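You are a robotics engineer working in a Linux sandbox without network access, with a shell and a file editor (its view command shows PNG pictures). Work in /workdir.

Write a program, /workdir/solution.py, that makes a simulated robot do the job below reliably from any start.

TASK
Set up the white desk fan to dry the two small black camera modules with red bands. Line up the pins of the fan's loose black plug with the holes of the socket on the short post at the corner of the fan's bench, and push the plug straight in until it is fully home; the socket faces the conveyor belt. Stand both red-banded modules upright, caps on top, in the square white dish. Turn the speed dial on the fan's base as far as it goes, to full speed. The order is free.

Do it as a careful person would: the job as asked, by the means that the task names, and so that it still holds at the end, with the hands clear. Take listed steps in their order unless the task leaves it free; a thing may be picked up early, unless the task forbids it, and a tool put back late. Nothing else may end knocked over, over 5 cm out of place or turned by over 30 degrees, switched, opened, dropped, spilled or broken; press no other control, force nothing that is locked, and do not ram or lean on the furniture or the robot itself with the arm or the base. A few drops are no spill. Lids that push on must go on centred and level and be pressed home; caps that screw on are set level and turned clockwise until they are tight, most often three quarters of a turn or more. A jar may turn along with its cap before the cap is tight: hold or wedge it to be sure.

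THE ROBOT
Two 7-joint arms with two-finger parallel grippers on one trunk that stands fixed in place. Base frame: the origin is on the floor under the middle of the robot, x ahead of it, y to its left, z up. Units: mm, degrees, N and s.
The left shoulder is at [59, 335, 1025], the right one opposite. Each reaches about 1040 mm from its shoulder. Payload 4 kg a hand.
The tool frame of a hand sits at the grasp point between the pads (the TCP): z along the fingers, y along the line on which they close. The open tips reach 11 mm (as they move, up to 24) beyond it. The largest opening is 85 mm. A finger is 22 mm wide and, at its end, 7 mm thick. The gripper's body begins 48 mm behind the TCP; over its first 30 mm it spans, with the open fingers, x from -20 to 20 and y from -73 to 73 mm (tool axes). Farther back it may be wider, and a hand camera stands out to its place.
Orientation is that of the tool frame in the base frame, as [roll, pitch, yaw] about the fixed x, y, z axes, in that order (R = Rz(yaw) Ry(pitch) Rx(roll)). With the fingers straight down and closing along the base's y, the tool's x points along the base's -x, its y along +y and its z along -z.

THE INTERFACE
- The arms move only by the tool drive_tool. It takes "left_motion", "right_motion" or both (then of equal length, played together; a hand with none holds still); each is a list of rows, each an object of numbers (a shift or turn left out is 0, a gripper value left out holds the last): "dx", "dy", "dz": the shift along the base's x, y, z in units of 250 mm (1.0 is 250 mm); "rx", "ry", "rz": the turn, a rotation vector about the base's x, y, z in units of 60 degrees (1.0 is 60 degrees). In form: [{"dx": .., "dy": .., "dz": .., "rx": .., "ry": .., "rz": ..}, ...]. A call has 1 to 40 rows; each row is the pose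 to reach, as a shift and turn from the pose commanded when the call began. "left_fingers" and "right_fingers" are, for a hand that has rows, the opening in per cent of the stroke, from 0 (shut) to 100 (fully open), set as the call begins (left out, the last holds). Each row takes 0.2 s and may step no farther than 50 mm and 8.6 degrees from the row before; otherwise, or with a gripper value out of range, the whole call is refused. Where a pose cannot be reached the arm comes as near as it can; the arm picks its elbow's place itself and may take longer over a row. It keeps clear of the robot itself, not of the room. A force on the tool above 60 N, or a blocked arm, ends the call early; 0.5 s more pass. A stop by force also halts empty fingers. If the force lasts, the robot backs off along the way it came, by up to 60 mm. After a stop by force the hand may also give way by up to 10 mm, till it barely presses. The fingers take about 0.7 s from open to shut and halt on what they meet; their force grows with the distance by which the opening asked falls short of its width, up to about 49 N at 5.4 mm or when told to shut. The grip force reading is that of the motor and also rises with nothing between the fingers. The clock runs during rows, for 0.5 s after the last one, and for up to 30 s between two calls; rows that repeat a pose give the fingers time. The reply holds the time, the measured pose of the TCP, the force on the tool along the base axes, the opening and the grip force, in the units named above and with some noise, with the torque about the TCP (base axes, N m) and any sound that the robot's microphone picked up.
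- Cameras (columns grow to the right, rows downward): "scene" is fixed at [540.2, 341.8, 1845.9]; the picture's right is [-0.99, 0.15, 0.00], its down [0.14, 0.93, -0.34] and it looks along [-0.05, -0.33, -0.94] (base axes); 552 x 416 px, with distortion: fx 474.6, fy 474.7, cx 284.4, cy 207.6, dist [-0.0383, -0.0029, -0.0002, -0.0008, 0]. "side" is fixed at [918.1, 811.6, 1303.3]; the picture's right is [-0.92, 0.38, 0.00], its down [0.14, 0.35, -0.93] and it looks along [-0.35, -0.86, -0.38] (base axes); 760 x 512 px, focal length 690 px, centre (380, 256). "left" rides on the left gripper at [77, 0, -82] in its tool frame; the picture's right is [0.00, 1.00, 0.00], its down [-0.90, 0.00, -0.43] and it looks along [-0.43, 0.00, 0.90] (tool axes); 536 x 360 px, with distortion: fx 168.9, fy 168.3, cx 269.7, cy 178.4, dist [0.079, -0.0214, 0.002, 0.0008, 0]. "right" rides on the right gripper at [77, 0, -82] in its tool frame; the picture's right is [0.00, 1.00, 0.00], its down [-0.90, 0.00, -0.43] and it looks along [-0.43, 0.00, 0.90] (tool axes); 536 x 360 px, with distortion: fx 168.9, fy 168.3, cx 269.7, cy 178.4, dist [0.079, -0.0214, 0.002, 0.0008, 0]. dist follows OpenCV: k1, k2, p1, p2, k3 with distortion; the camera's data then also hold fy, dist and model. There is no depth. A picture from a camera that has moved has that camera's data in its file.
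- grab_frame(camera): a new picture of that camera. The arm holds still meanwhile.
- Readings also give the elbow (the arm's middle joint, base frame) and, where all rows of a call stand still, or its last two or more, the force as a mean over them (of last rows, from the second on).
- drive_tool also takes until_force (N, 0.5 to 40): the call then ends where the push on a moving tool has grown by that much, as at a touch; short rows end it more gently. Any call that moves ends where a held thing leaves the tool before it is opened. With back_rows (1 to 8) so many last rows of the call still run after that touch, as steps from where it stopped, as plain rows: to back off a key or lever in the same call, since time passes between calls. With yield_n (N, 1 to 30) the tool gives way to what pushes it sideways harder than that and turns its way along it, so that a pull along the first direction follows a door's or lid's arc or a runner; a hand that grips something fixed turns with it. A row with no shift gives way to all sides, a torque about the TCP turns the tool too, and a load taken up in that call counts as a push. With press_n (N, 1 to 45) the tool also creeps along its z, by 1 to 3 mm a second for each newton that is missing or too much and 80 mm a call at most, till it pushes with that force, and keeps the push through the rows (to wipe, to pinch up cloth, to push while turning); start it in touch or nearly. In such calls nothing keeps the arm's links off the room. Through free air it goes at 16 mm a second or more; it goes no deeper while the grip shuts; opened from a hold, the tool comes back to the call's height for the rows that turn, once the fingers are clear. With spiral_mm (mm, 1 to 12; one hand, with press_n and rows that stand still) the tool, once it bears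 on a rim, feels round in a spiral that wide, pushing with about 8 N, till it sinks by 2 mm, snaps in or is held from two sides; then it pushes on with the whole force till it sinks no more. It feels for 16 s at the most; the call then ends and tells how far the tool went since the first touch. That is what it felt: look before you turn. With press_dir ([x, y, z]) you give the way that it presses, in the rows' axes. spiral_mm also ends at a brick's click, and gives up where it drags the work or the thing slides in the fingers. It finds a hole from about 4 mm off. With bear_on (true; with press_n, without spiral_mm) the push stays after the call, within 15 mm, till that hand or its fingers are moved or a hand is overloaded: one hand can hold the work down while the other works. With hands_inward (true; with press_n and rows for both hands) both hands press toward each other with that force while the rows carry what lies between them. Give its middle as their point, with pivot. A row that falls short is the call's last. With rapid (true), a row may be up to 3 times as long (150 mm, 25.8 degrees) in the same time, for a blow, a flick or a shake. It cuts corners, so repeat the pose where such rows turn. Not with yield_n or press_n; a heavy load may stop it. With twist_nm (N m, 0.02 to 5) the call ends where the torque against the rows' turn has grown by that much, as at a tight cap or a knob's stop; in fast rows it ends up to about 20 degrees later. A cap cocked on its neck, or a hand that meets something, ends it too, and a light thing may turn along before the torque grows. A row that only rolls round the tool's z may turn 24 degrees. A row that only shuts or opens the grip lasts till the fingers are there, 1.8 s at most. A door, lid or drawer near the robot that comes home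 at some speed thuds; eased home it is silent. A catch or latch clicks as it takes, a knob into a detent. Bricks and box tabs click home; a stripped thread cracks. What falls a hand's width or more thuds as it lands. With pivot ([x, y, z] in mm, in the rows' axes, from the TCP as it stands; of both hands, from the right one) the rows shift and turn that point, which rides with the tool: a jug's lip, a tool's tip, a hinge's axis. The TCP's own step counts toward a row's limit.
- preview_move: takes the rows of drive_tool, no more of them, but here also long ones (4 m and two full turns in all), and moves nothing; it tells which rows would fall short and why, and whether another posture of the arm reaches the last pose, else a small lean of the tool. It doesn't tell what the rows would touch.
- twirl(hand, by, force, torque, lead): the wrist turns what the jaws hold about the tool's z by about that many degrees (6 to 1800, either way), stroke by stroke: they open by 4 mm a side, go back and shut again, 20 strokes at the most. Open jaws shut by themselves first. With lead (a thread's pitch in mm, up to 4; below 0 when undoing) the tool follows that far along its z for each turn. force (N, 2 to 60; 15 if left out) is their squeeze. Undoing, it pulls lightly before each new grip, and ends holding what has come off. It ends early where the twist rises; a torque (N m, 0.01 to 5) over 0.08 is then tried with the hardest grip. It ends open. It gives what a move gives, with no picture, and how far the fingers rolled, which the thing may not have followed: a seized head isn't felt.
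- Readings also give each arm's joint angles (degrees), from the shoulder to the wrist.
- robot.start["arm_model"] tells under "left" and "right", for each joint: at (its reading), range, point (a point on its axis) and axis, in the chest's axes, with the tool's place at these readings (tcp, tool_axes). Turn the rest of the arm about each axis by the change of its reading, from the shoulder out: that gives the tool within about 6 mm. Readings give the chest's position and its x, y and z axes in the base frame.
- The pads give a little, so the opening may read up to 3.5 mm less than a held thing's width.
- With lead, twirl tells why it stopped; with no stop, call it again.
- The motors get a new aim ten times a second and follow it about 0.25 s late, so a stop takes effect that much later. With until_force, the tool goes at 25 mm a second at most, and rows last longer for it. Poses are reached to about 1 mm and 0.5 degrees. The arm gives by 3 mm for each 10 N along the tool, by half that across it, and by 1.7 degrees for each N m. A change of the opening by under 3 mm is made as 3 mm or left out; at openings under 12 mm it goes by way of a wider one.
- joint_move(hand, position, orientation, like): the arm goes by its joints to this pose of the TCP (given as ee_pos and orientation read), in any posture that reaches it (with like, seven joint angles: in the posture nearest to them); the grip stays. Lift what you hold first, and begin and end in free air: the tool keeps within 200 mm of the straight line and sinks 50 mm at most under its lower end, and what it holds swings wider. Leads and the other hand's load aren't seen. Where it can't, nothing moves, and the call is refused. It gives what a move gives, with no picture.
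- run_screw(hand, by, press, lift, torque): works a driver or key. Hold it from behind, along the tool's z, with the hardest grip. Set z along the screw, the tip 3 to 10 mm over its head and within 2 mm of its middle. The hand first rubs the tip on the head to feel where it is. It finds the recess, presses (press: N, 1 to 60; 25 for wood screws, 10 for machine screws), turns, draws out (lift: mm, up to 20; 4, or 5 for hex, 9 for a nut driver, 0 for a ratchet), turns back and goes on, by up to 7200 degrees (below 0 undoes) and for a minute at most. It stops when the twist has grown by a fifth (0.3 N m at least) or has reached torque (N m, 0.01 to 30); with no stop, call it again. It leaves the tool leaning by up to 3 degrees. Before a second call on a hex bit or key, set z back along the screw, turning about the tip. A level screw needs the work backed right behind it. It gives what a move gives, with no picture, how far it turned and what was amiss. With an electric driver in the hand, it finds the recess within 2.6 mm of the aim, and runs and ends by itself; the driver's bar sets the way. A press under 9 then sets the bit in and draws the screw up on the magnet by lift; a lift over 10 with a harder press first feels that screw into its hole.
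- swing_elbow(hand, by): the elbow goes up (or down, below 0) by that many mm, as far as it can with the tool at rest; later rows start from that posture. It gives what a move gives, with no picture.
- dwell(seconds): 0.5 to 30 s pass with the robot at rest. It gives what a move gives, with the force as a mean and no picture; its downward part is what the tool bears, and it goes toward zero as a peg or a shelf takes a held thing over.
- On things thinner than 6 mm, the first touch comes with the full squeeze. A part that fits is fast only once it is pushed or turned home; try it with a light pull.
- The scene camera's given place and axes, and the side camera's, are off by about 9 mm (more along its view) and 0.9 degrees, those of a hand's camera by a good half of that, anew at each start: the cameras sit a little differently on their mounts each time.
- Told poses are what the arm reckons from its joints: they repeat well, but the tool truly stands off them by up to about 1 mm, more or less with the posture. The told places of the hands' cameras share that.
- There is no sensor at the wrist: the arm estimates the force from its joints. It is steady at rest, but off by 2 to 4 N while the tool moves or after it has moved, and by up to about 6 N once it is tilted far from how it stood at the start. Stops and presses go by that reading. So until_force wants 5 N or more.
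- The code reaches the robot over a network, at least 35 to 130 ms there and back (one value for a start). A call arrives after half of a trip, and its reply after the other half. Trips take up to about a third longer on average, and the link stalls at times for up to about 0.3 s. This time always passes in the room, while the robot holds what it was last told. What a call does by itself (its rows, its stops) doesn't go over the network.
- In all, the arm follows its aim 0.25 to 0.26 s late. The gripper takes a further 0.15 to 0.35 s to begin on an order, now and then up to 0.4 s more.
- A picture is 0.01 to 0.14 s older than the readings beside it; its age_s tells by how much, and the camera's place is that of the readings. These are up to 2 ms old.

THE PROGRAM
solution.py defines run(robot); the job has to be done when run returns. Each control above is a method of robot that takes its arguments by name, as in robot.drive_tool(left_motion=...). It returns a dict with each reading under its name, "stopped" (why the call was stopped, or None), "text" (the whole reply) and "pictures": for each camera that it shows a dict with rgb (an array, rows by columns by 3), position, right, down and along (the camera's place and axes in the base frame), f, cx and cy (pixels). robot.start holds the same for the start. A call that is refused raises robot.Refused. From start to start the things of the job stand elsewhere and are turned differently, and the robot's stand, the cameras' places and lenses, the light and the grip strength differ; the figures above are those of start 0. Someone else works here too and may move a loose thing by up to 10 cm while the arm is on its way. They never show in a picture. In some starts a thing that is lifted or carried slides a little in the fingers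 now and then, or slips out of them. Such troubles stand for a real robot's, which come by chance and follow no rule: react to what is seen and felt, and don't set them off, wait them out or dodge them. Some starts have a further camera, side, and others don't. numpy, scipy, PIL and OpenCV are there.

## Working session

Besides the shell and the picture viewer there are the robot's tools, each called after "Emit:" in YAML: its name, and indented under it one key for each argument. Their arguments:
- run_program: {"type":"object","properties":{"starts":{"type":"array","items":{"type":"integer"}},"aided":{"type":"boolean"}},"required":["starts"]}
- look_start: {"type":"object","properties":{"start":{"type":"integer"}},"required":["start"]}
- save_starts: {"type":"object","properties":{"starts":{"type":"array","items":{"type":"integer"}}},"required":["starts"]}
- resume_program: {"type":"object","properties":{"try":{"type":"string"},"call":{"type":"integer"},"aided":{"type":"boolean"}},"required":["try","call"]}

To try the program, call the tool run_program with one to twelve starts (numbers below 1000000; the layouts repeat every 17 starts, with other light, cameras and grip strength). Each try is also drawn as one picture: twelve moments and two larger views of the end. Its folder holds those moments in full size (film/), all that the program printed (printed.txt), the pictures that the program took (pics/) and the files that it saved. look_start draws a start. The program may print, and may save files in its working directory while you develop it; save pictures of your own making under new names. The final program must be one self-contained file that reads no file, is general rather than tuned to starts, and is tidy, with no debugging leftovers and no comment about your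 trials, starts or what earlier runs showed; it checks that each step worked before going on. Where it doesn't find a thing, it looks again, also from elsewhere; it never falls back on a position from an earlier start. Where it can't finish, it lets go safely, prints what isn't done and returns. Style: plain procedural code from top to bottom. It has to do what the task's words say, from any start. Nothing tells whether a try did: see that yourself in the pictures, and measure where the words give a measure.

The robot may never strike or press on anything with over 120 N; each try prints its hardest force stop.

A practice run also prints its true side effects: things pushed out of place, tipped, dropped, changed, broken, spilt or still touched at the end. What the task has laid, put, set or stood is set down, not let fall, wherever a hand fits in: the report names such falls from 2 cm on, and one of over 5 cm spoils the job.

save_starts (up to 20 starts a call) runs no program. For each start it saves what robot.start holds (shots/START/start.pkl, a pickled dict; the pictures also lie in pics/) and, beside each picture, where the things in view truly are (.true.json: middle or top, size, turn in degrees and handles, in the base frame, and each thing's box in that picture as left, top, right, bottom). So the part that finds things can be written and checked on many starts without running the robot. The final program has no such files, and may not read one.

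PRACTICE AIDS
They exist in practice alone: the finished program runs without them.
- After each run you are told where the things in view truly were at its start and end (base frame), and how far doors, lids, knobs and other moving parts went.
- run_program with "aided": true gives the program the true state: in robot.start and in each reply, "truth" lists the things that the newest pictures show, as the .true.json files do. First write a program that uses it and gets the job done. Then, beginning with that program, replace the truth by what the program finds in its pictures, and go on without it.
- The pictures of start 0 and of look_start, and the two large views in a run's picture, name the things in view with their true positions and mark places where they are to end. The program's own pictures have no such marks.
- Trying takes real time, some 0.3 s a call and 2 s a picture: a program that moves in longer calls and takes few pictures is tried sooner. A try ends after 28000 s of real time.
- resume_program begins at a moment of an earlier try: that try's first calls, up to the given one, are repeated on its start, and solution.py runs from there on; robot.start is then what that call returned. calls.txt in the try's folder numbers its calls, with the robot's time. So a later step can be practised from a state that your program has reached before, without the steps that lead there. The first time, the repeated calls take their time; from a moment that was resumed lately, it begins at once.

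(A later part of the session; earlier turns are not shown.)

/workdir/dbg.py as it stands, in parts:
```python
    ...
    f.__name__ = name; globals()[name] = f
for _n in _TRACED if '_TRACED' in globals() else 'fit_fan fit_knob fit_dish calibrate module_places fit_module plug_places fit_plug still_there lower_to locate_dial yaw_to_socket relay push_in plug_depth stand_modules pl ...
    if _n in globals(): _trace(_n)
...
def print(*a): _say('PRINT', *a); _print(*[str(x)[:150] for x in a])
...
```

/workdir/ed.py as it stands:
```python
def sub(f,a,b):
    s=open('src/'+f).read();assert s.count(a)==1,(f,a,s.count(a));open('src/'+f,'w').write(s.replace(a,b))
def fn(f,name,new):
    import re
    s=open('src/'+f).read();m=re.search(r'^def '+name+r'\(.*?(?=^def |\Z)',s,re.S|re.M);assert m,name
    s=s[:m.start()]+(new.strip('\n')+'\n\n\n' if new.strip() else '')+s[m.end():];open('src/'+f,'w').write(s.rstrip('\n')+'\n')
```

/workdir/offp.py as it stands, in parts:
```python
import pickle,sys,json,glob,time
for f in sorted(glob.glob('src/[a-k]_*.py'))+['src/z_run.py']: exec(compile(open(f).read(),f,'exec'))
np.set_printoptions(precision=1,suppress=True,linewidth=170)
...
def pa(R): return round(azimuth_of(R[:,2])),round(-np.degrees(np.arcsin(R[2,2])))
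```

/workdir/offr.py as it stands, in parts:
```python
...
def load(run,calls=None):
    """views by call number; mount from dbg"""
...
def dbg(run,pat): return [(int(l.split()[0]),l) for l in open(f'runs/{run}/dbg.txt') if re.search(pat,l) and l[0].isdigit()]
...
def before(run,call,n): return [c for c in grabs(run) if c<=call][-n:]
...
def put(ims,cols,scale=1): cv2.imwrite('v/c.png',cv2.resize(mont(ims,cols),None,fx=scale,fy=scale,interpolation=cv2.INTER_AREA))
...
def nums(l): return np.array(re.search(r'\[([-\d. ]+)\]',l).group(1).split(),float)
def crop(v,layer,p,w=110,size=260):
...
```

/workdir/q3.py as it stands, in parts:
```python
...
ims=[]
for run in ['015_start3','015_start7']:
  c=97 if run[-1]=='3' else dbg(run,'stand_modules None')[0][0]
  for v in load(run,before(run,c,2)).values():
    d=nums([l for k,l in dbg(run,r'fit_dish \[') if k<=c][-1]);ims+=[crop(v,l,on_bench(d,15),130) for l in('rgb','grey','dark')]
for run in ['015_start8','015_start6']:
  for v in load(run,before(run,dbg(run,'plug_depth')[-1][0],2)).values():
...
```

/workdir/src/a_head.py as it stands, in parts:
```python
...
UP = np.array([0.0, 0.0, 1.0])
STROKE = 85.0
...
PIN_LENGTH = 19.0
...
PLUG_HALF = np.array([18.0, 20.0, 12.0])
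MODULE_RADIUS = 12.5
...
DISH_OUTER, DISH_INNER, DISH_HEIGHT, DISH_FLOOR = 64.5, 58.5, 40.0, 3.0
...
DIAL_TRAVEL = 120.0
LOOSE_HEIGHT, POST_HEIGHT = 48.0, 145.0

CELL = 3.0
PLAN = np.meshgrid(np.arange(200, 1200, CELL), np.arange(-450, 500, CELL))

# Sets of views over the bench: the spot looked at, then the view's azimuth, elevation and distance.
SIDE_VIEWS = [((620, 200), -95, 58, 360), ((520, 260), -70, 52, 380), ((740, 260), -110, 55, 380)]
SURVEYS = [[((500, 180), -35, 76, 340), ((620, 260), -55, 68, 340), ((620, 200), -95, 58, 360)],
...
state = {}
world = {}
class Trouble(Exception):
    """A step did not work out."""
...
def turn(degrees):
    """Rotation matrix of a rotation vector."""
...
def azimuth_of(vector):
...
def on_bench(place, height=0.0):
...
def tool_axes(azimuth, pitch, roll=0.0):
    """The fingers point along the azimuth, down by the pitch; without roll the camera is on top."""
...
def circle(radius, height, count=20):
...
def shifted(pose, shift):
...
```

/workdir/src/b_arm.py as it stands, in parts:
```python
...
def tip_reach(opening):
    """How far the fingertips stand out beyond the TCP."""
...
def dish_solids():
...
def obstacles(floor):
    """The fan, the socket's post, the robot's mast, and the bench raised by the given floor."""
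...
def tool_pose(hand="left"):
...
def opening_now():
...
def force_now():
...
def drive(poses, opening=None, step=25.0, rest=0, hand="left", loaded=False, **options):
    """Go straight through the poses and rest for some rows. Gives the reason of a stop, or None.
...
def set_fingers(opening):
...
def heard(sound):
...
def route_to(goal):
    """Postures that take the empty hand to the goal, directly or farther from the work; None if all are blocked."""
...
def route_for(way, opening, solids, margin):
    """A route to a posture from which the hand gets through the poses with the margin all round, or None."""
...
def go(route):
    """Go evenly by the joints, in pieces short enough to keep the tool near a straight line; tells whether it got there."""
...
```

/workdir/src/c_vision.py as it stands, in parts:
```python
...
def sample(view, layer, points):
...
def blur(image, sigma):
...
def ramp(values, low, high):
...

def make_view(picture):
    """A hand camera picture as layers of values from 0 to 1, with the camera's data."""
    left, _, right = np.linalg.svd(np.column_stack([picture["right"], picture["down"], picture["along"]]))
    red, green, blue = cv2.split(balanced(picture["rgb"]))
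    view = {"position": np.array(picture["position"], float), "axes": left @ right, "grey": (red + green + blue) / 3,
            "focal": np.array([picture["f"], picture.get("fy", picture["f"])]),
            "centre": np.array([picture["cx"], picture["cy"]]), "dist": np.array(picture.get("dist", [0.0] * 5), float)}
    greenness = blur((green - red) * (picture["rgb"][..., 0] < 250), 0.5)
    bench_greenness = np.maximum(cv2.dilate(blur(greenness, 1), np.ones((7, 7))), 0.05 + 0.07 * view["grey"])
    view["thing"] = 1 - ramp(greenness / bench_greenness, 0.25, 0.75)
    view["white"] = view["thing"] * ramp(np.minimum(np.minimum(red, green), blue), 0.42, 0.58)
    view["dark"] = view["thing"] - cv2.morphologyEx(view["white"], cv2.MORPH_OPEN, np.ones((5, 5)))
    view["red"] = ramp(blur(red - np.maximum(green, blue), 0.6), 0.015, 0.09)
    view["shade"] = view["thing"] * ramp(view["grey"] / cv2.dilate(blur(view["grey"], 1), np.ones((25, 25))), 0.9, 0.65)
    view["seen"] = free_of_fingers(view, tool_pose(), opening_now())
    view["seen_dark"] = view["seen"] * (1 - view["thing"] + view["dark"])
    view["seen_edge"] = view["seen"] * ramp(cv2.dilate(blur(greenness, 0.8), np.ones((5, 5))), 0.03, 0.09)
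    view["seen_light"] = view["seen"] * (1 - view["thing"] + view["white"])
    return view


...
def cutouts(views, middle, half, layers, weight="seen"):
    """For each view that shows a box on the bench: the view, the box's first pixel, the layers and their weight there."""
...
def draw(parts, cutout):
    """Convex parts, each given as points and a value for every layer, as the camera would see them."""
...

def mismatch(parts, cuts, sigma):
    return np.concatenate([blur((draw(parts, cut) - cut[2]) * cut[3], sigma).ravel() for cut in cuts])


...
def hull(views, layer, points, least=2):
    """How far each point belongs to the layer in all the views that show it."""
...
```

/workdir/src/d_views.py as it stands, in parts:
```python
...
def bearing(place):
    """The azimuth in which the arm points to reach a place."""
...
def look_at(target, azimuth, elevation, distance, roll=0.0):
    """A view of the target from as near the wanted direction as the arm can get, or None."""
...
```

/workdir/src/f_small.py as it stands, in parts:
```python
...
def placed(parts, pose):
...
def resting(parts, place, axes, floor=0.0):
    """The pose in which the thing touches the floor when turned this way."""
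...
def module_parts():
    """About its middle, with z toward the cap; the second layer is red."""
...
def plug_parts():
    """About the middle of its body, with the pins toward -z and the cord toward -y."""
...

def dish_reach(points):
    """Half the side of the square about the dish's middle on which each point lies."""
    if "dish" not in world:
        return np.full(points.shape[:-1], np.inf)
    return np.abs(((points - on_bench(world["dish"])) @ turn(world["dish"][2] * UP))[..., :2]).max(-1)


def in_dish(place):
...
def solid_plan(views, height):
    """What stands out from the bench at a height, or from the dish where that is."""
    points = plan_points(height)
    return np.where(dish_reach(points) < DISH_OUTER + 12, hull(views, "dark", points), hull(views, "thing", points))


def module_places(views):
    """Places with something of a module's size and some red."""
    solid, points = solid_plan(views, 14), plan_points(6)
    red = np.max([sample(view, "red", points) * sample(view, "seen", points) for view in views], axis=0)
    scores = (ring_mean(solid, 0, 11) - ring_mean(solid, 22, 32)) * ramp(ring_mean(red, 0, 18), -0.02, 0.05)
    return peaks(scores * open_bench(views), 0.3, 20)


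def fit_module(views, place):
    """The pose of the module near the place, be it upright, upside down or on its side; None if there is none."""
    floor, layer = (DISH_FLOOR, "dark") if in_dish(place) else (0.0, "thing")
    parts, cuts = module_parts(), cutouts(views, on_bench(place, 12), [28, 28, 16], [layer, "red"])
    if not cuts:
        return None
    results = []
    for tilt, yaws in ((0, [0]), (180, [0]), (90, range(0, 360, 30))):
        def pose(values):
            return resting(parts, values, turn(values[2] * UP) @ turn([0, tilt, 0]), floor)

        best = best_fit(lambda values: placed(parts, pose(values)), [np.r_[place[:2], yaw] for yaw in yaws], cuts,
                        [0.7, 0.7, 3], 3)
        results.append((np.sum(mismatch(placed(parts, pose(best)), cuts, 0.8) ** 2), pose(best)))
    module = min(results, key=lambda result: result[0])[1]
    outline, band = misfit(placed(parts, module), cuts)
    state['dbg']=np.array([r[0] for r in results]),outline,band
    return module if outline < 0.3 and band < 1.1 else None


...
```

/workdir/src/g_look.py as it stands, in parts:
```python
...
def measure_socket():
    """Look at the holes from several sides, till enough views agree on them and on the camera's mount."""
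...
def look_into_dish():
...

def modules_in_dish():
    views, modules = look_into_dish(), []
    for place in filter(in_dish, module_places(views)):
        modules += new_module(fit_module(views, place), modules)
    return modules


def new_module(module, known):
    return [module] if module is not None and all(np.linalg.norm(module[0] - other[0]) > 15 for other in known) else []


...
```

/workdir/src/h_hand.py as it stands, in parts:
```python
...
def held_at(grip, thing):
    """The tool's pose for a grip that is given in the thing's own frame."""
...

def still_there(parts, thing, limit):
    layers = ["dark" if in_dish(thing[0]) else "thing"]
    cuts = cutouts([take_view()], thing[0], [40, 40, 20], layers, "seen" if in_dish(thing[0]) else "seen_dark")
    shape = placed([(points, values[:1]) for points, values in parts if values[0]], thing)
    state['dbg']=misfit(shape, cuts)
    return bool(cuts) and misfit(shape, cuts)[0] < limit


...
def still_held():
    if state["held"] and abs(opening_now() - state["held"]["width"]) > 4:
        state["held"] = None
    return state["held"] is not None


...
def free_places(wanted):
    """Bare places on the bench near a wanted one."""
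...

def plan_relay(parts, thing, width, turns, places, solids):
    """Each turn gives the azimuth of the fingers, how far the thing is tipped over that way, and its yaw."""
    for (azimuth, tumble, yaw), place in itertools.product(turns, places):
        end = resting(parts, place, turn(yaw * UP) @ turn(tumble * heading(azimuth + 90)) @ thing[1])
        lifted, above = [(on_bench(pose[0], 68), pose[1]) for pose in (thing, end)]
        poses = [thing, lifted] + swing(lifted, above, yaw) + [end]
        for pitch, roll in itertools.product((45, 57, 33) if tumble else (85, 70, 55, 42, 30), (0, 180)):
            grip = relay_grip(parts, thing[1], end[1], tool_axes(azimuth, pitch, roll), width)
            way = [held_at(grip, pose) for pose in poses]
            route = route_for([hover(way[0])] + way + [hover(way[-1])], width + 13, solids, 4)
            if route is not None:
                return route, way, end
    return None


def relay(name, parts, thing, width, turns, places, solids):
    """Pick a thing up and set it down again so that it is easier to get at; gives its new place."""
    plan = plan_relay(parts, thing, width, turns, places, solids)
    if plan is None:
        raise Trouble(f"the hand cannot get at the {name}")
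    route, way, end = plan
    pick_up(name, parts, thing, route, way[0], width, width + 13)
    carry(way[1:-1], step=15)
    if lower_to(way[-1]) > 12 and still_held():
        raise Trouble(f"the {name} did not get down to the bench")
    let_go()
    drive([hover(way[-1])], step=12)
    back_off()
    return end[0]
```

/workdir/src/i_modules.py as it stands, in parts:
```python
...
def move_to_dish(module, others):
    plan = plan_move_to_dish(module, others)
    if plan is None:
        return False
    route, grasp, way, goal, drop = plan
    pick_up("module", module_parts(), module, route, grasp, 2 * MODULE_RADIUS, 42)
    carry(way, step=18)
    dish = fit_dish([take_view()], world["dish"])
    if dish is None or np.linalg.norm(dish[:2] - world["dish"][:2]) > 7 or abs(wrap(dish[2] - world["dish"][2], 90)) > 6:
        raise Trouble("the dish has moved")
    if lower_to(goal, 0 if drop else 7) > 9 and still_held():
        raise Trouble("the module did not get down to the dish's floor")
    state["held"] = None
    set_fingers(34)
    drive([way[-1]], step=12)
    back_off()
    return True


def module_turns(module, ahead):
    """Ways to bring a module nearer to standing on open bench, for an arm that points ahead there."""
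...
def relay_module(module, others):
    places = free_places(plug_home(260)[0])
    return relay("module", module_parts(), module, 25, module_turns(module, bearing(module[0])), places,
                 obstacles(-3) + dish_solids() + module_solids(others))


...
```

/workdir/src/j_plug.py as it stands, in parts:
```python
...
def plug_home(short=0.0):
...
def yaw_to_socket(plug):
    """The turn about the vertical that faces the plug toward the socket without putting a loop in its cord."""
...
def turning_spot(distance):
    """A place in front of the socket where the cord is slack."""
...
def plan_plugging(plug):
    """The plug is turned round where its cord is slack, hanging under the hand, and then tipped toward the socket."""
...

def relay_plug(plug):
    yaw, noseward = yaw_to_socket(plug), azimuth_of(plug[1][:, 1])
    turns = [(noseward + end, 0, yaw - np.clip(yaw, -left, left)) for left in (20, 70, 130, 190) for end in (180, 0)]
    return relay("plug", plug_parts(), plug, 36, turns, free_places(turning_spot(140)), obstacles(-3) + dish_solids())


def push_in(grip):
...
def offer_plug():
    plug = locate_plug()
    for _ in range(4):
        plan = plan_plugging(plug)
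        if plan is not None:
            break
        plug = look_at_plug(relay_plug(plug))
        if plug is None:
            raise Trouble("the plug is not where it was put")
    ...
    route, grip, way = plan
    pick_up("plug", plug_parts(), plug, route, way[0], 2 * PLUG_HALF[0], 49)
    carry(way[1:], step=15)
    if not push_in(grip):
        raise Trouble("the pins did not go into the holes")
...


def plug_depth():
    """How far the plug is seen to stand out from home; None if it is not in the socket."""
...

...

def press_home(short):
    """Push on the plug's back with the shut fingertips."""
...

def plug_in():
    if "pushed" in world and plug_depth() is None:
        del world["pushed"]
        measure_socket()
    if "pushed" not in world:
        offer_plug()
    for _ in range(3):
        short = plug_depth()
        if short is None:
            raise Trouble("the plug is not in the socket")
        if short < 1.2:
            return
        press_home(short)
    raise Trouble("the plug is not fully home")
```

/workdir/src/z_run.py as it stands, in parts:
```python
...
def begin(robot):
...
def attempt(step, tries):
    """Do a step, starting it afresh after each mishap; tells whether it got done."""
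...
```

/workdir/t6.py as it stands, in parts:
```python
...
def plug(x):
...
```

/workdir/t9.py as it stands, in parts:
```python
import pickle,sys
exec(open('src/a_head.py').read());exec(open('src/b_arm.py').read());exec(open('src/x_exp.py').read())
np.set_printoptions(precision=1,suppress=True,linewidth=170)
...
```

View /workdir/v/c.png

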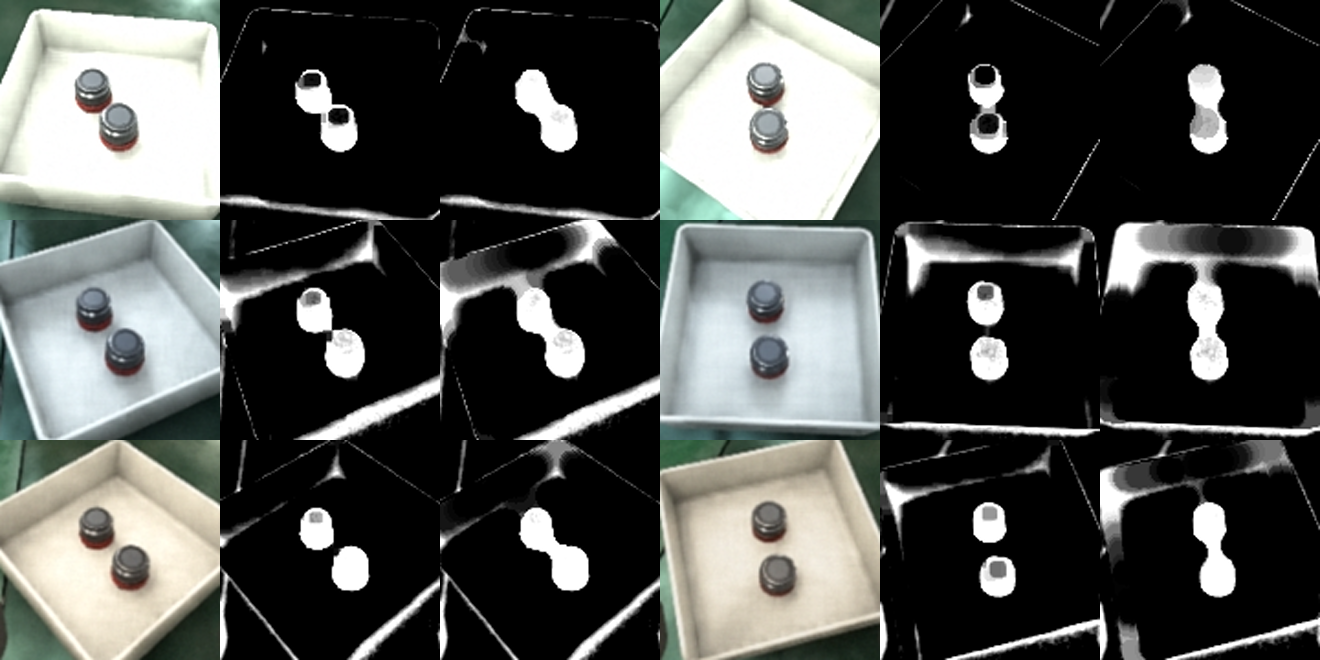

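```bash
cd /workdir && cat > q4.py <<'EOF'
from offr import *
ims=[]
for run in ['015_start3','015_start8','015_start5','015_start13']:
    c=[c for c,l in dbg(run,'module_places') if c>60][1]
    calls=before(run,c,2);V=load(run,calls)
    d=nums([l for k,l in dbg(run,'fit_dish') if k<=c][-1]);world['dish']=d
    for k in calls:
        v=V[k];p=on_bench(d,12)
        ground=cv2.morphologyEx(blur(v['grey'],1),cv2.MORPH_CLOSE,np.ones((31,31)))
        v['blot']=v['thing']*ramp(v['grey']/ground,0.86,0.68)
        ims+=[crop(v,l,p,120,220) for l in ('rgb','shade','blot')]
put(ims,6)
EOF
python q4.py
```

```text
(no output)
```

View /workdir/v/c.png

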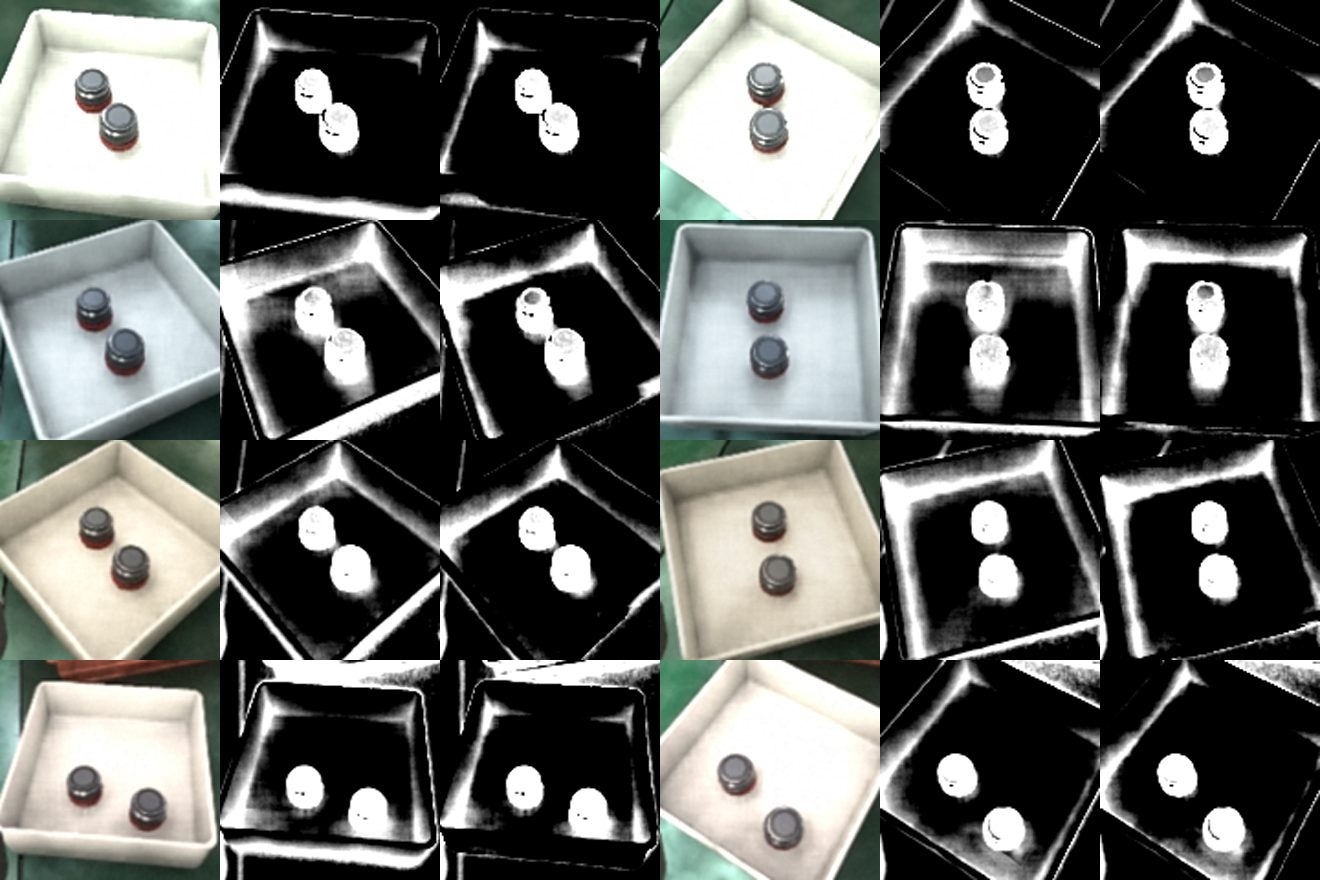

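```bash
cd /workdir && python - <<'EOF'
from ed import *
sub('c_vision.py','def make_view(picture):','''def blots(grey):
    """Small dark things on a light ground, with the highlights on them filled in."""
    ground = cv2.morphologyEx(blur(grey, 1), cv2.MORPH_CLOSE, np.ones((35, 35)))
    light = cv2.morphologyEx(ramp(grey / np.maximum(ground, 0.45), 0.48, 0.68), cv2.MORPH_OPEN, np.ones((4, 4)))
    _, labels, boxes, _ = cv2.connectedComponentsWithStats((light > 0.4).astype(np.uint8))
    return 1 - light * (boxes[labels, cv2.CC_STAT_AREA] > 250)


def make_view(picture):''')
sub('c_vision.py','''    view["red"] =''','''    view["blot"] = view["thing"] * blots(view["grey"])
    view["red"] =''')
sub('c_vision.py','np.ones((4, 4)))','np.ones((5, 5)))')
EOF
cat > q4.py <<'EOF'
from offr import *
ims=[]
for run in ['015_start3','015_start8','015_start5','015_start13','015_start6','015_start9']:
    c=[c for c,l in dbg(run,'module_places') if c>60][1]
    calls=before(run,c,2);V=load(run,calls)
    d=nums([l for k,l in dbg(run,'fit_dish') if k<=c][-1]);world['dish']=d
    for k in calls:
        v=V[k];p=on_bench(d,12)
        ims+=[crop(v,l,p,120,165) for l in ('rgb','blot')]
put(ims,8)
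EOF
python q4.py
```

```text
(no output)
```

View /workdir/v/c.png

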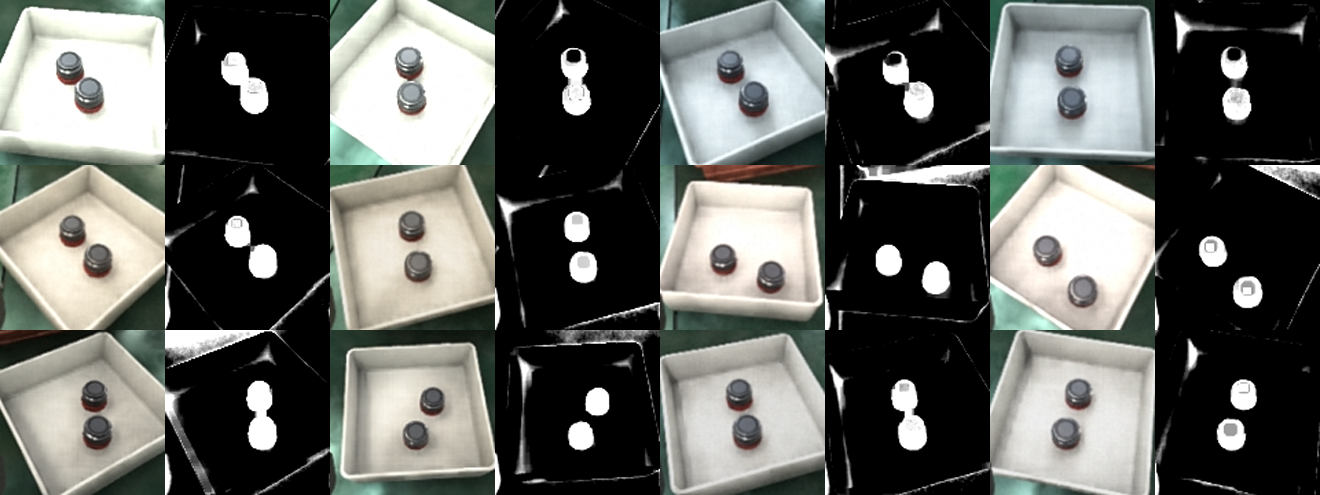

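```bash
cd /workdir && python - <<'EOF'
from ed import *
fn('c_vision.py','blots','')
sub('c_vision.py','''    view["blot"] = view["thing"] * blots(view["grey"])
''','''    ground = np.maximum(cv2.morphologyEx(blur(view["grey"], 1), cv2.MORPH_CLOSE, np.ones((35, 35))), 0.45)
    view["blot"] = view["thing"] * cv2.morphologyEx(ramp(view["grey"] / ground, 0.82, 0.55), cv2.MORPH_CLOSE, np.ones((5, 5)))
''')
sub('f_small.py','hull(views, "dark", points)','hull(views, "blot", points)')
sub('f_small.py','(DISH_FLOOR, "dark")','(DISH_FLOOR, "blot")')
sub('h_hand.py','["dark" if in_dish','["blot" if in_dish')
EOF
cat > q4.py <<'EOF'
from offr import *
import glob,os
for run in sorted(os.path.basename(d) for d in glob.glob('runs/01[45]*')):
    try: cs=[c for c,l in dbg(run,'module_places') if c>60 and any(k==c for k,_ in dbg(run,'fit_dish'))][:2]
    except Exception as e: continue
    out=[]
    for c in cs:
        calls=before(run,c,2);V=load(run,calls)
        try: world['dish']=nums([l for k,l in dbg(run,'fit_dish') if k<=c][-1])
        except: continue
        views=[V[k] for k in calls]
        for p in filter(in_dish,module_places(views)):
            m=fit_module(views,p);d=state['dbg']
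            out.append(f"{'None' if m is None else m[0][:2].round(0)} r{np.sort(d[0])[1]/d[0].min():.2f} u{d[0].argmin()} {d[1]:.2f} {d[2]:.2f}")
        out.append('|')
    print(run,' '.join(out))
EOF
python q4.py
```

```text
014_start1 [848.  18.] r2.38 u0 0.02 0.33 | [882.   1.] r1.10 u0 0.06 0.38 [848.  18.] r1.08 u0 0.06 0.47 |
014_start12 [902. -44.] r1.56 u0 0.03 0.45 | [864. -16.] r1.08 u0 0.05 0.27 [902. -44.] r1.14 u0 0.03 0.39 |
014_start13 | |
014_start16 [914. -22.] r2.57 u0 0.02 0.50 | [914. -22.] r1.09 u0 0.12 0.92 [947. -35.] r1.03 u0 0.14 0.38 |
014_start2 [842.  34.] r2.78 u0 0.02 0.38 | [843.  34.] r1.07 u0 0.10 0.42 [875.  14.] r1.06 u0 0.08 0.32 [876.  14.] r1.04 u0 0.08 0.30 |
014_start3 
014_start4 [881. -48.] r1.97 u0 0.03 0.34 | [881. -48.] r1.08 u0 0.10 0.51 [911. -72.] r1.03 u0 0.11 0.30 |
014_start7 
015_start10 [898. -63.] r2.65 u0 0.02 0.38 | [933. -75.] r1.05 u0 0.09 0.42 [898. -63.] r1.06 u0 0.09 0.54 [898. -63.] r1.13 u0 0.08 0.51 |
015_start12 [903. -40.] r1.57 u0 0.02 0.45 | [868. -15.] r1.06 u0 0.04 0.28 [903. -41.] r1.13 u0 0.04 0.39 |
015_start13 [1006.  -18.] r1.67 u0 0.01 0.56 | [1006.  -17.] r1.16 u0 0.02 0.43 [958. -28.] r1.03 u0 0.07 0.33 |
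015_start3 [819.  14.] r2.20 u0 0.05 0.49 | [851.  -0.] r1.02 u0 0.17 0.43 [820.  14.] r1.11 u0 0.14 0.94 |
015_start4 [871. -54.] r2.93 u0 0.03 0.28 | [903. -71.] r1.04 u0 0.13 0.31 [872. -55.] r1.08 u0 0.12 0.54 [899. -68.] r1.17 u1 0.24 0.57 |
015_start5 [837. 100.] r1.65 u0 0.04 0.42 | [837.  99.] r1.06 u0 0.06 0.41 [878.  89.] r1.08 u0 0.03 0.38 |
015_start6 [ 906. -130.] r1.49 u0 0.02 0.48 | [ 906. -130.] r1.11 u0 0.06 0.35 [884. -95.] r1.06 u0 0.09 0.31 |
015_start7 [967. -29.] r1.84 u0 0.02 0.40 | [1000.   -4.] r1.15 u0 0.02 0.42 [967. -29.] r1.10 u0 0.03 0.44 |
015_start8 [809.  64.] r1.04 u0 0.09 0.49 | [809.  64.] r1.03 u0 0.13 0.29 [847.  49.] r1.02 u0 0.15 0.29 |
015_start9 [793.  86.] r1.68 u0 0.04 0.33 | [824.  60.] r1.09 u0 0.06 0.51 [793.  86.] r1.05 u0 0.07 0.37 |
```

```bash
cd /workdir && python - <<'EOF'
from ed import *
sub('f_small.py','''def fit_module(views, place):
    """The pose of the module near the place, be it upright, upside down or on its side; None if there is none."""
    floor, layer = (DISH_FLOOR, "blot") if in_dish(place) else (0.0, "thing")
    parts, cuts = module_parts(), cutouts(views, on_bench(place, 12), [28, 28, 16], [layer, "red"])
''','''def fit_module(views, place, others=()):
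    """The pose of the module near the place, be it upright, upside down or on its side; None if there is none."""
    floor, layer = (DISH_FLOOR, "blot") if in_dish(place) else (0.0, "thing")
    parts, cuts = module_parts(), cutouts(views, on_bench(place, 12), [28, 28, 16], [layer, "red"])
    cuts = [without([part for other in others for part in placed(parts, other)], cut) for cut in cuts]
''')
sub('c_vision.py','def mismatch(','''def without(parts, cutout):
    """The cutout with no weight where the parts are."""
    return *cutout[:3], cutout[3] * (1 - cv2.dilate(draw(parts, cutout)[..., 0], np.ones((3, 3))))[..., None]


def mismatch(''')
fn('g_look.py','modules_in_dish','''def fit_modules_in_dish(views):
    """Each is fitted a second time, leaving out of the pictures what belongs to the others."""
    found = []
    for place in filter(in_dish, module_places(views)):
        found += new_module(fit_module(views, place, found), found)
    refitted = [fit_module(views, module[0], [other for other in found if other is not module]) for module in found]
    return [module for module in refitted if module is not None]


def modules_in_dish():
    return fit_modules_in_dish(look_into_dish())
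''')
sub('g_look.py','other[0]) > 15','other[0]) > 20')
EOF
cat > q4.py <<'EOF'
from offr import *
import glob,os
_f=fit_module
def fit_module(v,p,o=()):
    m=_f(v,p,o);d=state['dbg']
    out.append(f"{'None' if m is None else m[0][:2].round(0)} d{np.sort(d[0])[1]-d[0].min():.0f} u{d[0].argmin()} {d[1]:.2f} {d[2]:.2f}");return m
for run in sorted(os.path.basename(d) for d in glob.glob('runs/01[45]*')):
    try: cs=[c for c,l in dbg(run,'module_places') if c>60 and any(k==c for k,_ in dbg(run,'fit_dish'))][1:2]
    except Exception as e: continue
    out=[]
    for c in cs:
        calls=before(run,c,2);V=load(run,calls)
        try: world['dish']=nums([l for k,l in dbg(run,'fit_dish') if k<=c][-1])
        except: continue
        fit_modules_in_dish([V[k] for k in calls])
    print(run,' | '.join(out))
EOF
python q4.py
```

```text
014_start1 
014_start12 
014_start13 
014_start16 
014_start2 
014_start3 
014_start4 
014_start7 
015_start10 
015_start12 
015_start13 
015_start3 
015_start4 
015_start5 
015_start6 
015_start7 
015_start8 
015_start9 
```

```bash
cd /workdir && sed -i 's/^for run in/import offr;offr.fit_module=fit_module\nfor run in/' q4.py && python q4.py
```

```text
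014_start1 [882.   1.] d64 u0 0.06 0.38 | [848.  18.] d54 u0 0.03 0.36 | [882.   1.] d68 u0 0.03 0.37 | [848.  19.] d54 u0 0.03 0.36
014_start12 [864. -16.] d50 u0 0.05 0.27 | [902. -44.] d83 u0 0.03 0.38 | [864. -16.] d49 u0 0.05 0.27 | [902. -44.] d82 u0 0.03 0.39
014_start13 
014_start16 [914. -22.] d80 u0 0.12 0.92 | [948. -35.] d64 u0 0.04 0.35 | [914. -22.] d74 u0 0.03 0.47 | [948. -35.] d64 u0 0.04 0.35
014_start2 [843.  34.] d58 u0 0.10 0.42 | [876.  14.] d53 u0 0.04 0.32 | None d0 u0 0.68 0.52 | [842.  34.] d57 u0 0.06 0.31 | [876.  14.] d53 u0 0.05 0.30
014_start3 
014_start4 [881. -48.] d69 u0 0.10 0.51 | [911. -72.] d55 u0 0.06 0.30 | [881. -48.] d66 u0 0.05 0.31 | [911. -72.] d55 u0 0.06 0.30
014_start7 
015_start10 [933. -75.] d45 u0 0.09 0.42 | [898. -63.] d55 u0 0.05 0.41 | None d1 u0 0.52 0.80 | [933. -75.] d50 u0 0.05 0.42 | [898. -63.] d55 u0 0.05 0.40
015_start12 [868. -15.] d40 u0 0.04 0.28 | [903. -40.] d71 u0 0.03 0.40 | [868. -15.] d39 u0 0.04 0.28 | [903. -41.] d70 u0 0.04 0.39
015_start13 [1006.  -17.] d54 u0 0.02 0.43 | [958. -28.] d23 u0 0.07 0.35 | [1006.  -17.] d55 u0 0.02 0.41 | [958. -28.] d24 u0 0.07 0.33
015_start3 [851.  -0.] d20 u0 0.17 0.43 | [819.  14.] d81 u0 0.05 0.50 | [851.  -0.] d50 u0 0.09 0.40 | [819.  14.] d81 u0 0.05 0.49
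015_start4 [903. -71.] d41 u0 0.13 0.31 | [872. -54.] d67 u0 0.06 0.27 | None d2 u2 0.55 0.36 | [904. -71.] d59 u0 0.07 0.28 | [872. -54.] d67 u0 0.06 0.28
015_start5 [837.  99.] d41 u0 0.06 0.41 | [878.  89.] d58 u0 0.03 0.38 | [837.  99.] d41 u0 0.06 0.40 | [878.  89.] d59 u0 0.03 0.37
015_start6 [ 906. -130.] d68 u0 0.06 0.35 | [884. -95.] d43 u0 0.07 0.30 | [ 906. -130.] d70 u0 0.05 0.34 | [884. -95.] d44 u0 0.07 0.28
015_start7 [1000.   -4.] d75 u0 0.02 0.42 | [967. -29.] d66 u0 0.03 0.45 | [1000.   -4.] d75 u0 0.02 0.42 | [967. -29.] d66 u0 0.03 0.45
015_start8 [809.  64.] d29 u0 0.13 0.29 | [847.  49.] d26 u0 0.14 0.31 | [809.  64.] d29 u0 0.12 0.27 | [847.  49.] d24 u0 0.14 0.30
015_start9 [824.  60.] d48 u0 0.06 0.51 | [793.  86.] d36 u0 0.06 0.34 | [824.  60.] d49 u0 0.05 0.50 | [793.  86.] d36 u0 0.06 0.34
```

```bash
cd /workdir && python - <<'EOF'
from ed import *
fn('j_plug.py','relay_plug','''def relay_plug(plug):
    """Lay it in the open with its cord running away from the arm."""
    yaw, noseward = yaw_to_socket(plug), azimuth_of(plug[1][:, 1])
    turns = [(noseward + end, 0, yaw - left) for left in (70, 110, 35, 150, 190) for end in (180, 0) if abs(yaw - left) > 15]
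    return relay("plug", plug, turns, free_places(turning_spot(140)), obstacles(-3) + dish_solids())
''')
fn('j_plug.py','push_in','''def short_of(goal):
    return (tool_pose()[0] - goal[0]) @ world["socket"][1][:, 2]


def push_on():
    """Push along the socket's axis, harder and harder, till the plug snaps home or the force is at its limit; then ease off."""
    outward = world["socket"][1][:, 2]
    aim = state["aim"] = tool_pose()
    for _ in range(25):
        spare = HARDEST_PUSH - np.linalg.norm(force_now())
        if heard("snap") or spare < 0:
            break
        aim = shifted(aim, -np.clip(spare / 4, 1.2, 5) * outward)
        if drive([aim], step=2.5, rest=2, loaded=True):
            break
    world["home"] = heard("snap")
    drive([shifted(tool_pose(), -outward)], step=5, rest=2, loaded=True)


def push_in(goal):
    """Push the held plug in, feeling round for the holes if the pins bear on the face; tells whether they went in."""
    outward = world["socket"][1][:, 2]
    world["home"] = False
    drive([shifted(goal, 4 * outward)], step=2, until_force=15)
    if short_of(goal) < PIN_LENGTH - 2.5:
        push_on()
    if not world["home"] and short_of(goal) > 7:
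        drive([], rest=3, press_n=30, press_dir=(-outward).tolist(), spiral_mm=7)
        push_on()
    state['dbg']=(tool_pose()[0] - goal[0]) @ world["socket"][1],world["home"]
    return world["home"] or short_of(goal) < PIN_LENGTH - 7
''')
sub('j_plug.py','''pick_up("plug", plug_parts(), plug, route, way[0], 2 * PLUG_HALF[0], 49)''','''pick_up("plug", plug, route, way[0])''')
sub('j_plug.py','if not push_in(grip):','if not push_in(held_at(grip, plug_home())):')
fn('j_plug.py','plug_depth','''def plug_seen_in_socket():
    """Whether something black stands before the middle of the white plate."""
    holes, axes = world["socket"]
    view = look_at(holes, azimuth_of(-axes[:, 2]) + 15, 42, 165)
    if view is None:
        raise Trouble("the socket cannot be seen")
    body, plate = [sample(view, "grey", holes + points @ axes.T) for points in (circle(10, 14), circle(34, 0))]
    state['dbg']=np.median(body),np.percentile(plate, 65)
    return np.median(body) < 0.62 * np.percentile(plate, 65)
''')
fn('j_plug.py','press_home','''def press_home():
    """Push on the plug's back with the shut fingertips, which also feel how far it stands out."""
    outward = world["socket"][1][:, 2]
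    axes = tool_axes(azimuth_of(-outward), 22)
    goal = plug_home(PLUG_HALF[2])[0] - axes @ [11, 0, tip_reach(0)], axes
    way = [shifted(goal, 75 * outward + 30 * UP), shifted(goal, 25 * outward)]
    route = route_for(way + [goal], 0, obstacles(0), 5)
    if route is None or not go(route):
        raise Trouble("the arm found no way to the plug's back")
    set_fingers(0)
    drive([way[1]], step=12)
    drive([shifted(goal, -8 * outward)], step=2, until_force=8)
    if short_of(goal) > -4:
        push_on()
        world["home"] |= abs(short_of(goal)) < 1.2
    state['dbg']=short_of(goal),world["home"]
    drive(way[::-1], step=10)
    set_fingers(STROKE)
''')
fn('j_plug.py','plug_in','''def plug_in():
    if "home" in world and not plug_seen_in_socket():
        del world["home"]
        measure_socket()
    if "home" not in world:
        offer_plug()
        if not plug_seen_in_socket():
            raise Trouble("the plug is not in the socket")
    if not world["home"]:
        press_home()
    if not world["home"]:
        raise Trouble("the plug is not fully home")
''')
sub('a_head.py','LOOSE_HEIGHT, POST_HEIGHT = 48.0, 145.0\n','''LOOSE_HEIGHT, POST_HEIGHT = 48.0, 145.0
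HARDEST_PUSH = 55.0

# For each thing that is carried: its width, the opening asked to hold it, and the opening to come and go.
# A module is held lightly, so that its cap stays on.
GRIPS = {"module": (25, 21.5, 42), "plug": (36, 0, 49)}
''')
sub('f_small.py','def dish_reach(','''def parts_of(name):
    return module_parts() if name == "module" else plug_parts()


def dish_reach(''')
fn('h_hand.py','pick_up','''def gripping(width):
    return abs(opening_now() - width) < 4 and state["reading"]["left_gripper_force"] > 2


def pick_up(name, thing, route, grasp):
    width, closing, opening = GRIPS[name]
    if not go(route):
        raise Trouble(f"the arm found no way to the {name}")
    if not still_there(parts_of(name), thing):
        raise Trouble(f"the {name} has moved")
    if drive([grasp], opening, step=8, rest=2, until_force=10):
        raise Trouble(f"the hand met something on its way to the {name}")
    set_fingers(closing)
    if not gripping(width):
        raise Trouble(f"the fingers did not close on the {name} as planned")
    state["held"] = {"name": name, "width": opening_now(), "opening": opening, "trail": [grasp]}
''')
sub('h_hand.py','def still_there(parts, thing, limit):','def still_there(parts, thing):')
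sub('h_hand.py','[0] < limit','[0] < 0.3')
sub('h_hand.py','abs(opening_now() - state["held"]["width"]) > 4','not gripping(state["held"]["width"])')
sub('h_hand.py','''def plan_relay(parts, thing, width, turns, places, solids):
    """Each turn gives the azimuth of the fingers, how far the thing is tipped over that way, and its yaw."""
''','''def plan_relay(name, thing, turns, places, solids):
    """Each turn gives the azimuth of the fingers, how far the thing is tipped over that way, and its yaw."""
    parts, (width, _, opening) = parts_of(name), GRIPS[name]
''')
sub('h_hand.py','width + 13, solids, 4)','opening, solids, 4)')
sub('h_hand.py','def relay(name, parts, thing, width, turns, places, solids):','def relay(name, thing, turns, places, solids):')
sub('h_hand.py','plan_relay(parts, thing, width, turns, places, solids)\n','plan_relay(name, thing, turns, places, solids)\n')
sub('h_hand.py','pick_up(name, parts, thing, route, way[0], width, width + 13)','pick_up(name, thing, route, way[0])')
sub('i_modules.py','pick_up("module", module_parts(), module, route, grasp, 2 * MODULE_RADIUS, 42)','pick_up("module", module, route, grasp)')
sub('i_modules.py','''    places = free_places(plug_home(260)[0])
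    return relay("module", module_parts(), module, 25, module_turns(module, bearing(module[0])), places,''','''    return relay("module", module, module_turns(module, bearing(module[0])), free_places(plug_home(260)[0]),''')
fn('z_run.py','run','''def park():
    route = route_to(np.array(state["robot"].start["left_joint angles"], float))
    if route is None or not go(route):
        drive([shifted(tool_pose(), 60 * UP)], step=15, until_force=10)


def run(robot):
    begin(robot)
    jobs = {stand_modules: "the two modules standing in the dish", plug_in: "the plug fully home in the socket",
            turn_dial: "the dial at full speed"}
    done = dict.fromkeys(jobs, False)
    if attempt(find_fan_and_socket, 3):
        # A job that is done already is only looked at, so the last two make sure that nothing came undone.
        for job, tries in ((stand_modules, 7), (plug_in, 6), (turn_dial, 4), (stand_modules, 3), (plug_in, 3)):
            done[job] = attempt(job, tries)
    attempt(park, 1)
    undone = [text for job, text in jobs.items() if not done[job]]
    print("Not done: " + "; ".join(undone) if undone else "All done.")
''')
EOF
sed -i 's/push_in plug_depth/push_in plug_seen_in_socket press_home/' dbg.py; cat offp.py p5.py
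```

```text
import pickle,sys,json,glob,time
for f in sorted(glob.glob('src/[a-k]_*.py'))+['src/z_run.py']: exec(compile(open(f).read(),f,'exec'))
np.set_printoptions(precision=1,suppress=True,linewidth=170)
from fake import Fake
def load(s):
    F=Fake(s,globals());begin(F);T=F.start['truth']
    def get(n): return [t for t in T if t['name']==n]
    s=np.array(get('socket')[0]['centre']);n=heading(45);d=s[:2]+[318,-132]
    di=[t for t in get('weighing dish') if 'top' in t][0];p=get('desk fan plug')[0]
    P=Rotation.from_euler('ZXY',[p['yaw'],p['tilt'],0],degrees=True).as_matrix()
    world.update(fan=d-64.5*heading(20)[:2],dial=d,fan_azimuth=20.,socket=(s+n*11.4,socket_axes(45)),dish=np.array([*di['top'][:2],di['yaw']]),clutter=np.zeros((0,3)))
    world['free']=(plan_distance(world['fan'])>160)&(plan_distance(s)>110)&(plan_distance(world['dish'])>140)
    survey(SURVEYS[0])
    return (np.array(p['centre'])+9.5*P[:,2],P),[(np.r_[s[:2]+o,771.],np.eye(3)) for o in([285,143],[193,192])]
def pa(R): return round(azimuth_of(R[:,2])),round(-np.degrees(np.arcsin(R[2,2])))
exec(open('offp.py').read())
def relay(name,parts,thing,width,turns,places,solids):
    p=plan_relay(parts,thing,width,turns,places,solids)
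    print('relay',p and (pa(p[1][0][1]),pa(p[1][-1][1]),len(p[0])),end=' ');return p and p[2]
for s in range(17):
    plug,M=load(s);print(s,end=' ')
    for k in range(3):
        t=time.time();p=plan_plugging(plug);print('plug',round(yaw_to_socket(plug)),p and (pa(p[2][-1][1]),round(p[2][-1][1][2,0],1),len(p[2]),follow(p[0][-1],p[2],[]).round()),round(time.time()-t,1),end=' | ')
        if p:break
        plug=relay_plug(plug)
        if plug is None:break
    print()
for s in (0,7,12):
  plug,M=load(s)
  for tilt,yaw in [(90,y) for y in range(0,360,45)]+[(180,0)]:
    m=resting(module_parts(),M[0][0],turn(yaw*UP)@turn([0,tilt,0]));t=time.time();print(s,tilt,yaw,end=' ')
    for k in range(4):
        m=relay_module(m,[M[1]])
        if m is None or is_upright(m):break
    print(m is not None and is_upright(m),round(time.time()-t,1))
```

```bash
cd /workdir && python - <<'EOF'
from ed import *
sub('j_plug.py','''    aim = state["aim"] = tool_pose()
    for _ in range(25):
        spare = HARDEST_PUSH - np.linalg.norm(force_now())
        if heard("snap") or spare < 0:
            break
        aim = shifted(aim, -np.clip(spare / 4, 1.2, 5) * outward)
        if drive([aim], step=2.5, rest=2, loaded=True):
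            break
''','''    for _ in range(25):
        spare = HARDEST_PUSH - np.linalg.norm(force_now())
        deeper = shifted(state["aim"], -np.clip(spare / 4, 1.2, 5) * outward)
        if heard("snap") or spare < 0 or drive([deeper], step=2.5, rest=2, loaded=True):
            break
''')
sub('j_plug.py','''spiral_mm=7)
''','''spiral_mm=7)
        state["aim"] = tool_pose()
''')
EOF
cat > p6.py <<'EOF'
exec(open('offp.py').read())
def relay(name,thing,turns,places,solids):
    p=plan_relay(name,thing,turns,places,solids)
    print('relay',p and (pa(p[1][0][1]),pa(p[1][-1][1]),p[2][0][:2]),end=' ');return p and p[2]
for s in range(17):
    plug,M=load(s);print(s,plug[0],end=' ')
    t=time.time();p=plan_plugging(plug);print('plug',round(yaw_to_socket(plug)),p and pa(p[2][-1][1]),round(time.time()-t,1),end=' | ')
    if not p:
        plug=relay_plug(plug)
        if plug is not None:
            nose=azimuth_of(plug[1][:,1])
            for tilt in (30,0,-45):
              for dy in (-30,0,30):
                P=resting(plug_parts(),plug[0],turn((nose-90+dy)*UP)@turn([tilt,0,0]))
                p=plan_plugging(P);print(tilt,dy,p and pa(p[2][0][1]),end='; ')
    print()
EOF
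python p6.py
```

```text
0 [519.2 121.5 788.7] plug 218 (-135, 22) 0.2 | 
1 [472.8 127.3 790.3] plug 35 (-135, 22) 0.1 | 
2 [565.7 127.8 790.3] plug 182 (-135, 22) 0.2 | 
3 [489.6  99.8 787.4] plug 235 (-135, 22) 0.2 | 
4 [722.1  94.8 786. ] plug 294 None 2.1 | relay ((-69, 85), (155, 85), array([497., 105.])) 30 -30 (125, 82); 30 0 (155, 82); 30 30 (-175, 82); 0 -30 (-55, 68); 0 0 (-25, 68); 0 30 (5, 68); -45 -30 None; -45 0 None; -45 30 None; 
5 [563.1 105.9 790.2] plug 22 (-135, 22) 0.1 | 
6 [483.1 137.8 790.4] plug 53 (-135, 22) 0.1 | 
7 [711.9  98.8 789. ] plug 67 (-135, 22) 0.2 | 
8 [507.5 151.8 790.5] plug 66 (-135, 22) 0.1 | 
9 [533.2 173.2 788.6] plug 242 (-135, 22) 0.2 | 
10 [668.   68.8 790.2] plug 111 (-135, 22) 0.2 | 
11 [563.  121.8 790.5] plug 133 (-135, 22) 0.2 | 
12 [429.5 -15.9 790.3] plug -31 None 0.1 | relay ((-104, 70), (155, 70), array([497., 105.])) 30 -30 (125, 82); 30 0 (155, 82); 30 30 (-175, 82); 0 -30 (-55, 68); 0 0 (-25, 68); 0 30 (5, 68); -45 -30 None; -45 0 None; -45 30 None; 
13 [487.  166.  790.5] plug 65 (-135, 22) 0.1 | 
14 [576.1 136.9 790.5] plug 93 (-135, 22) 0.3 | 
15 [464.8  22.  790.5] plug 211 (-135, 22) 0.2 | 
16 [724.2  62.  790.3] plug 128 (-135, 22) 0.2 | 
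```

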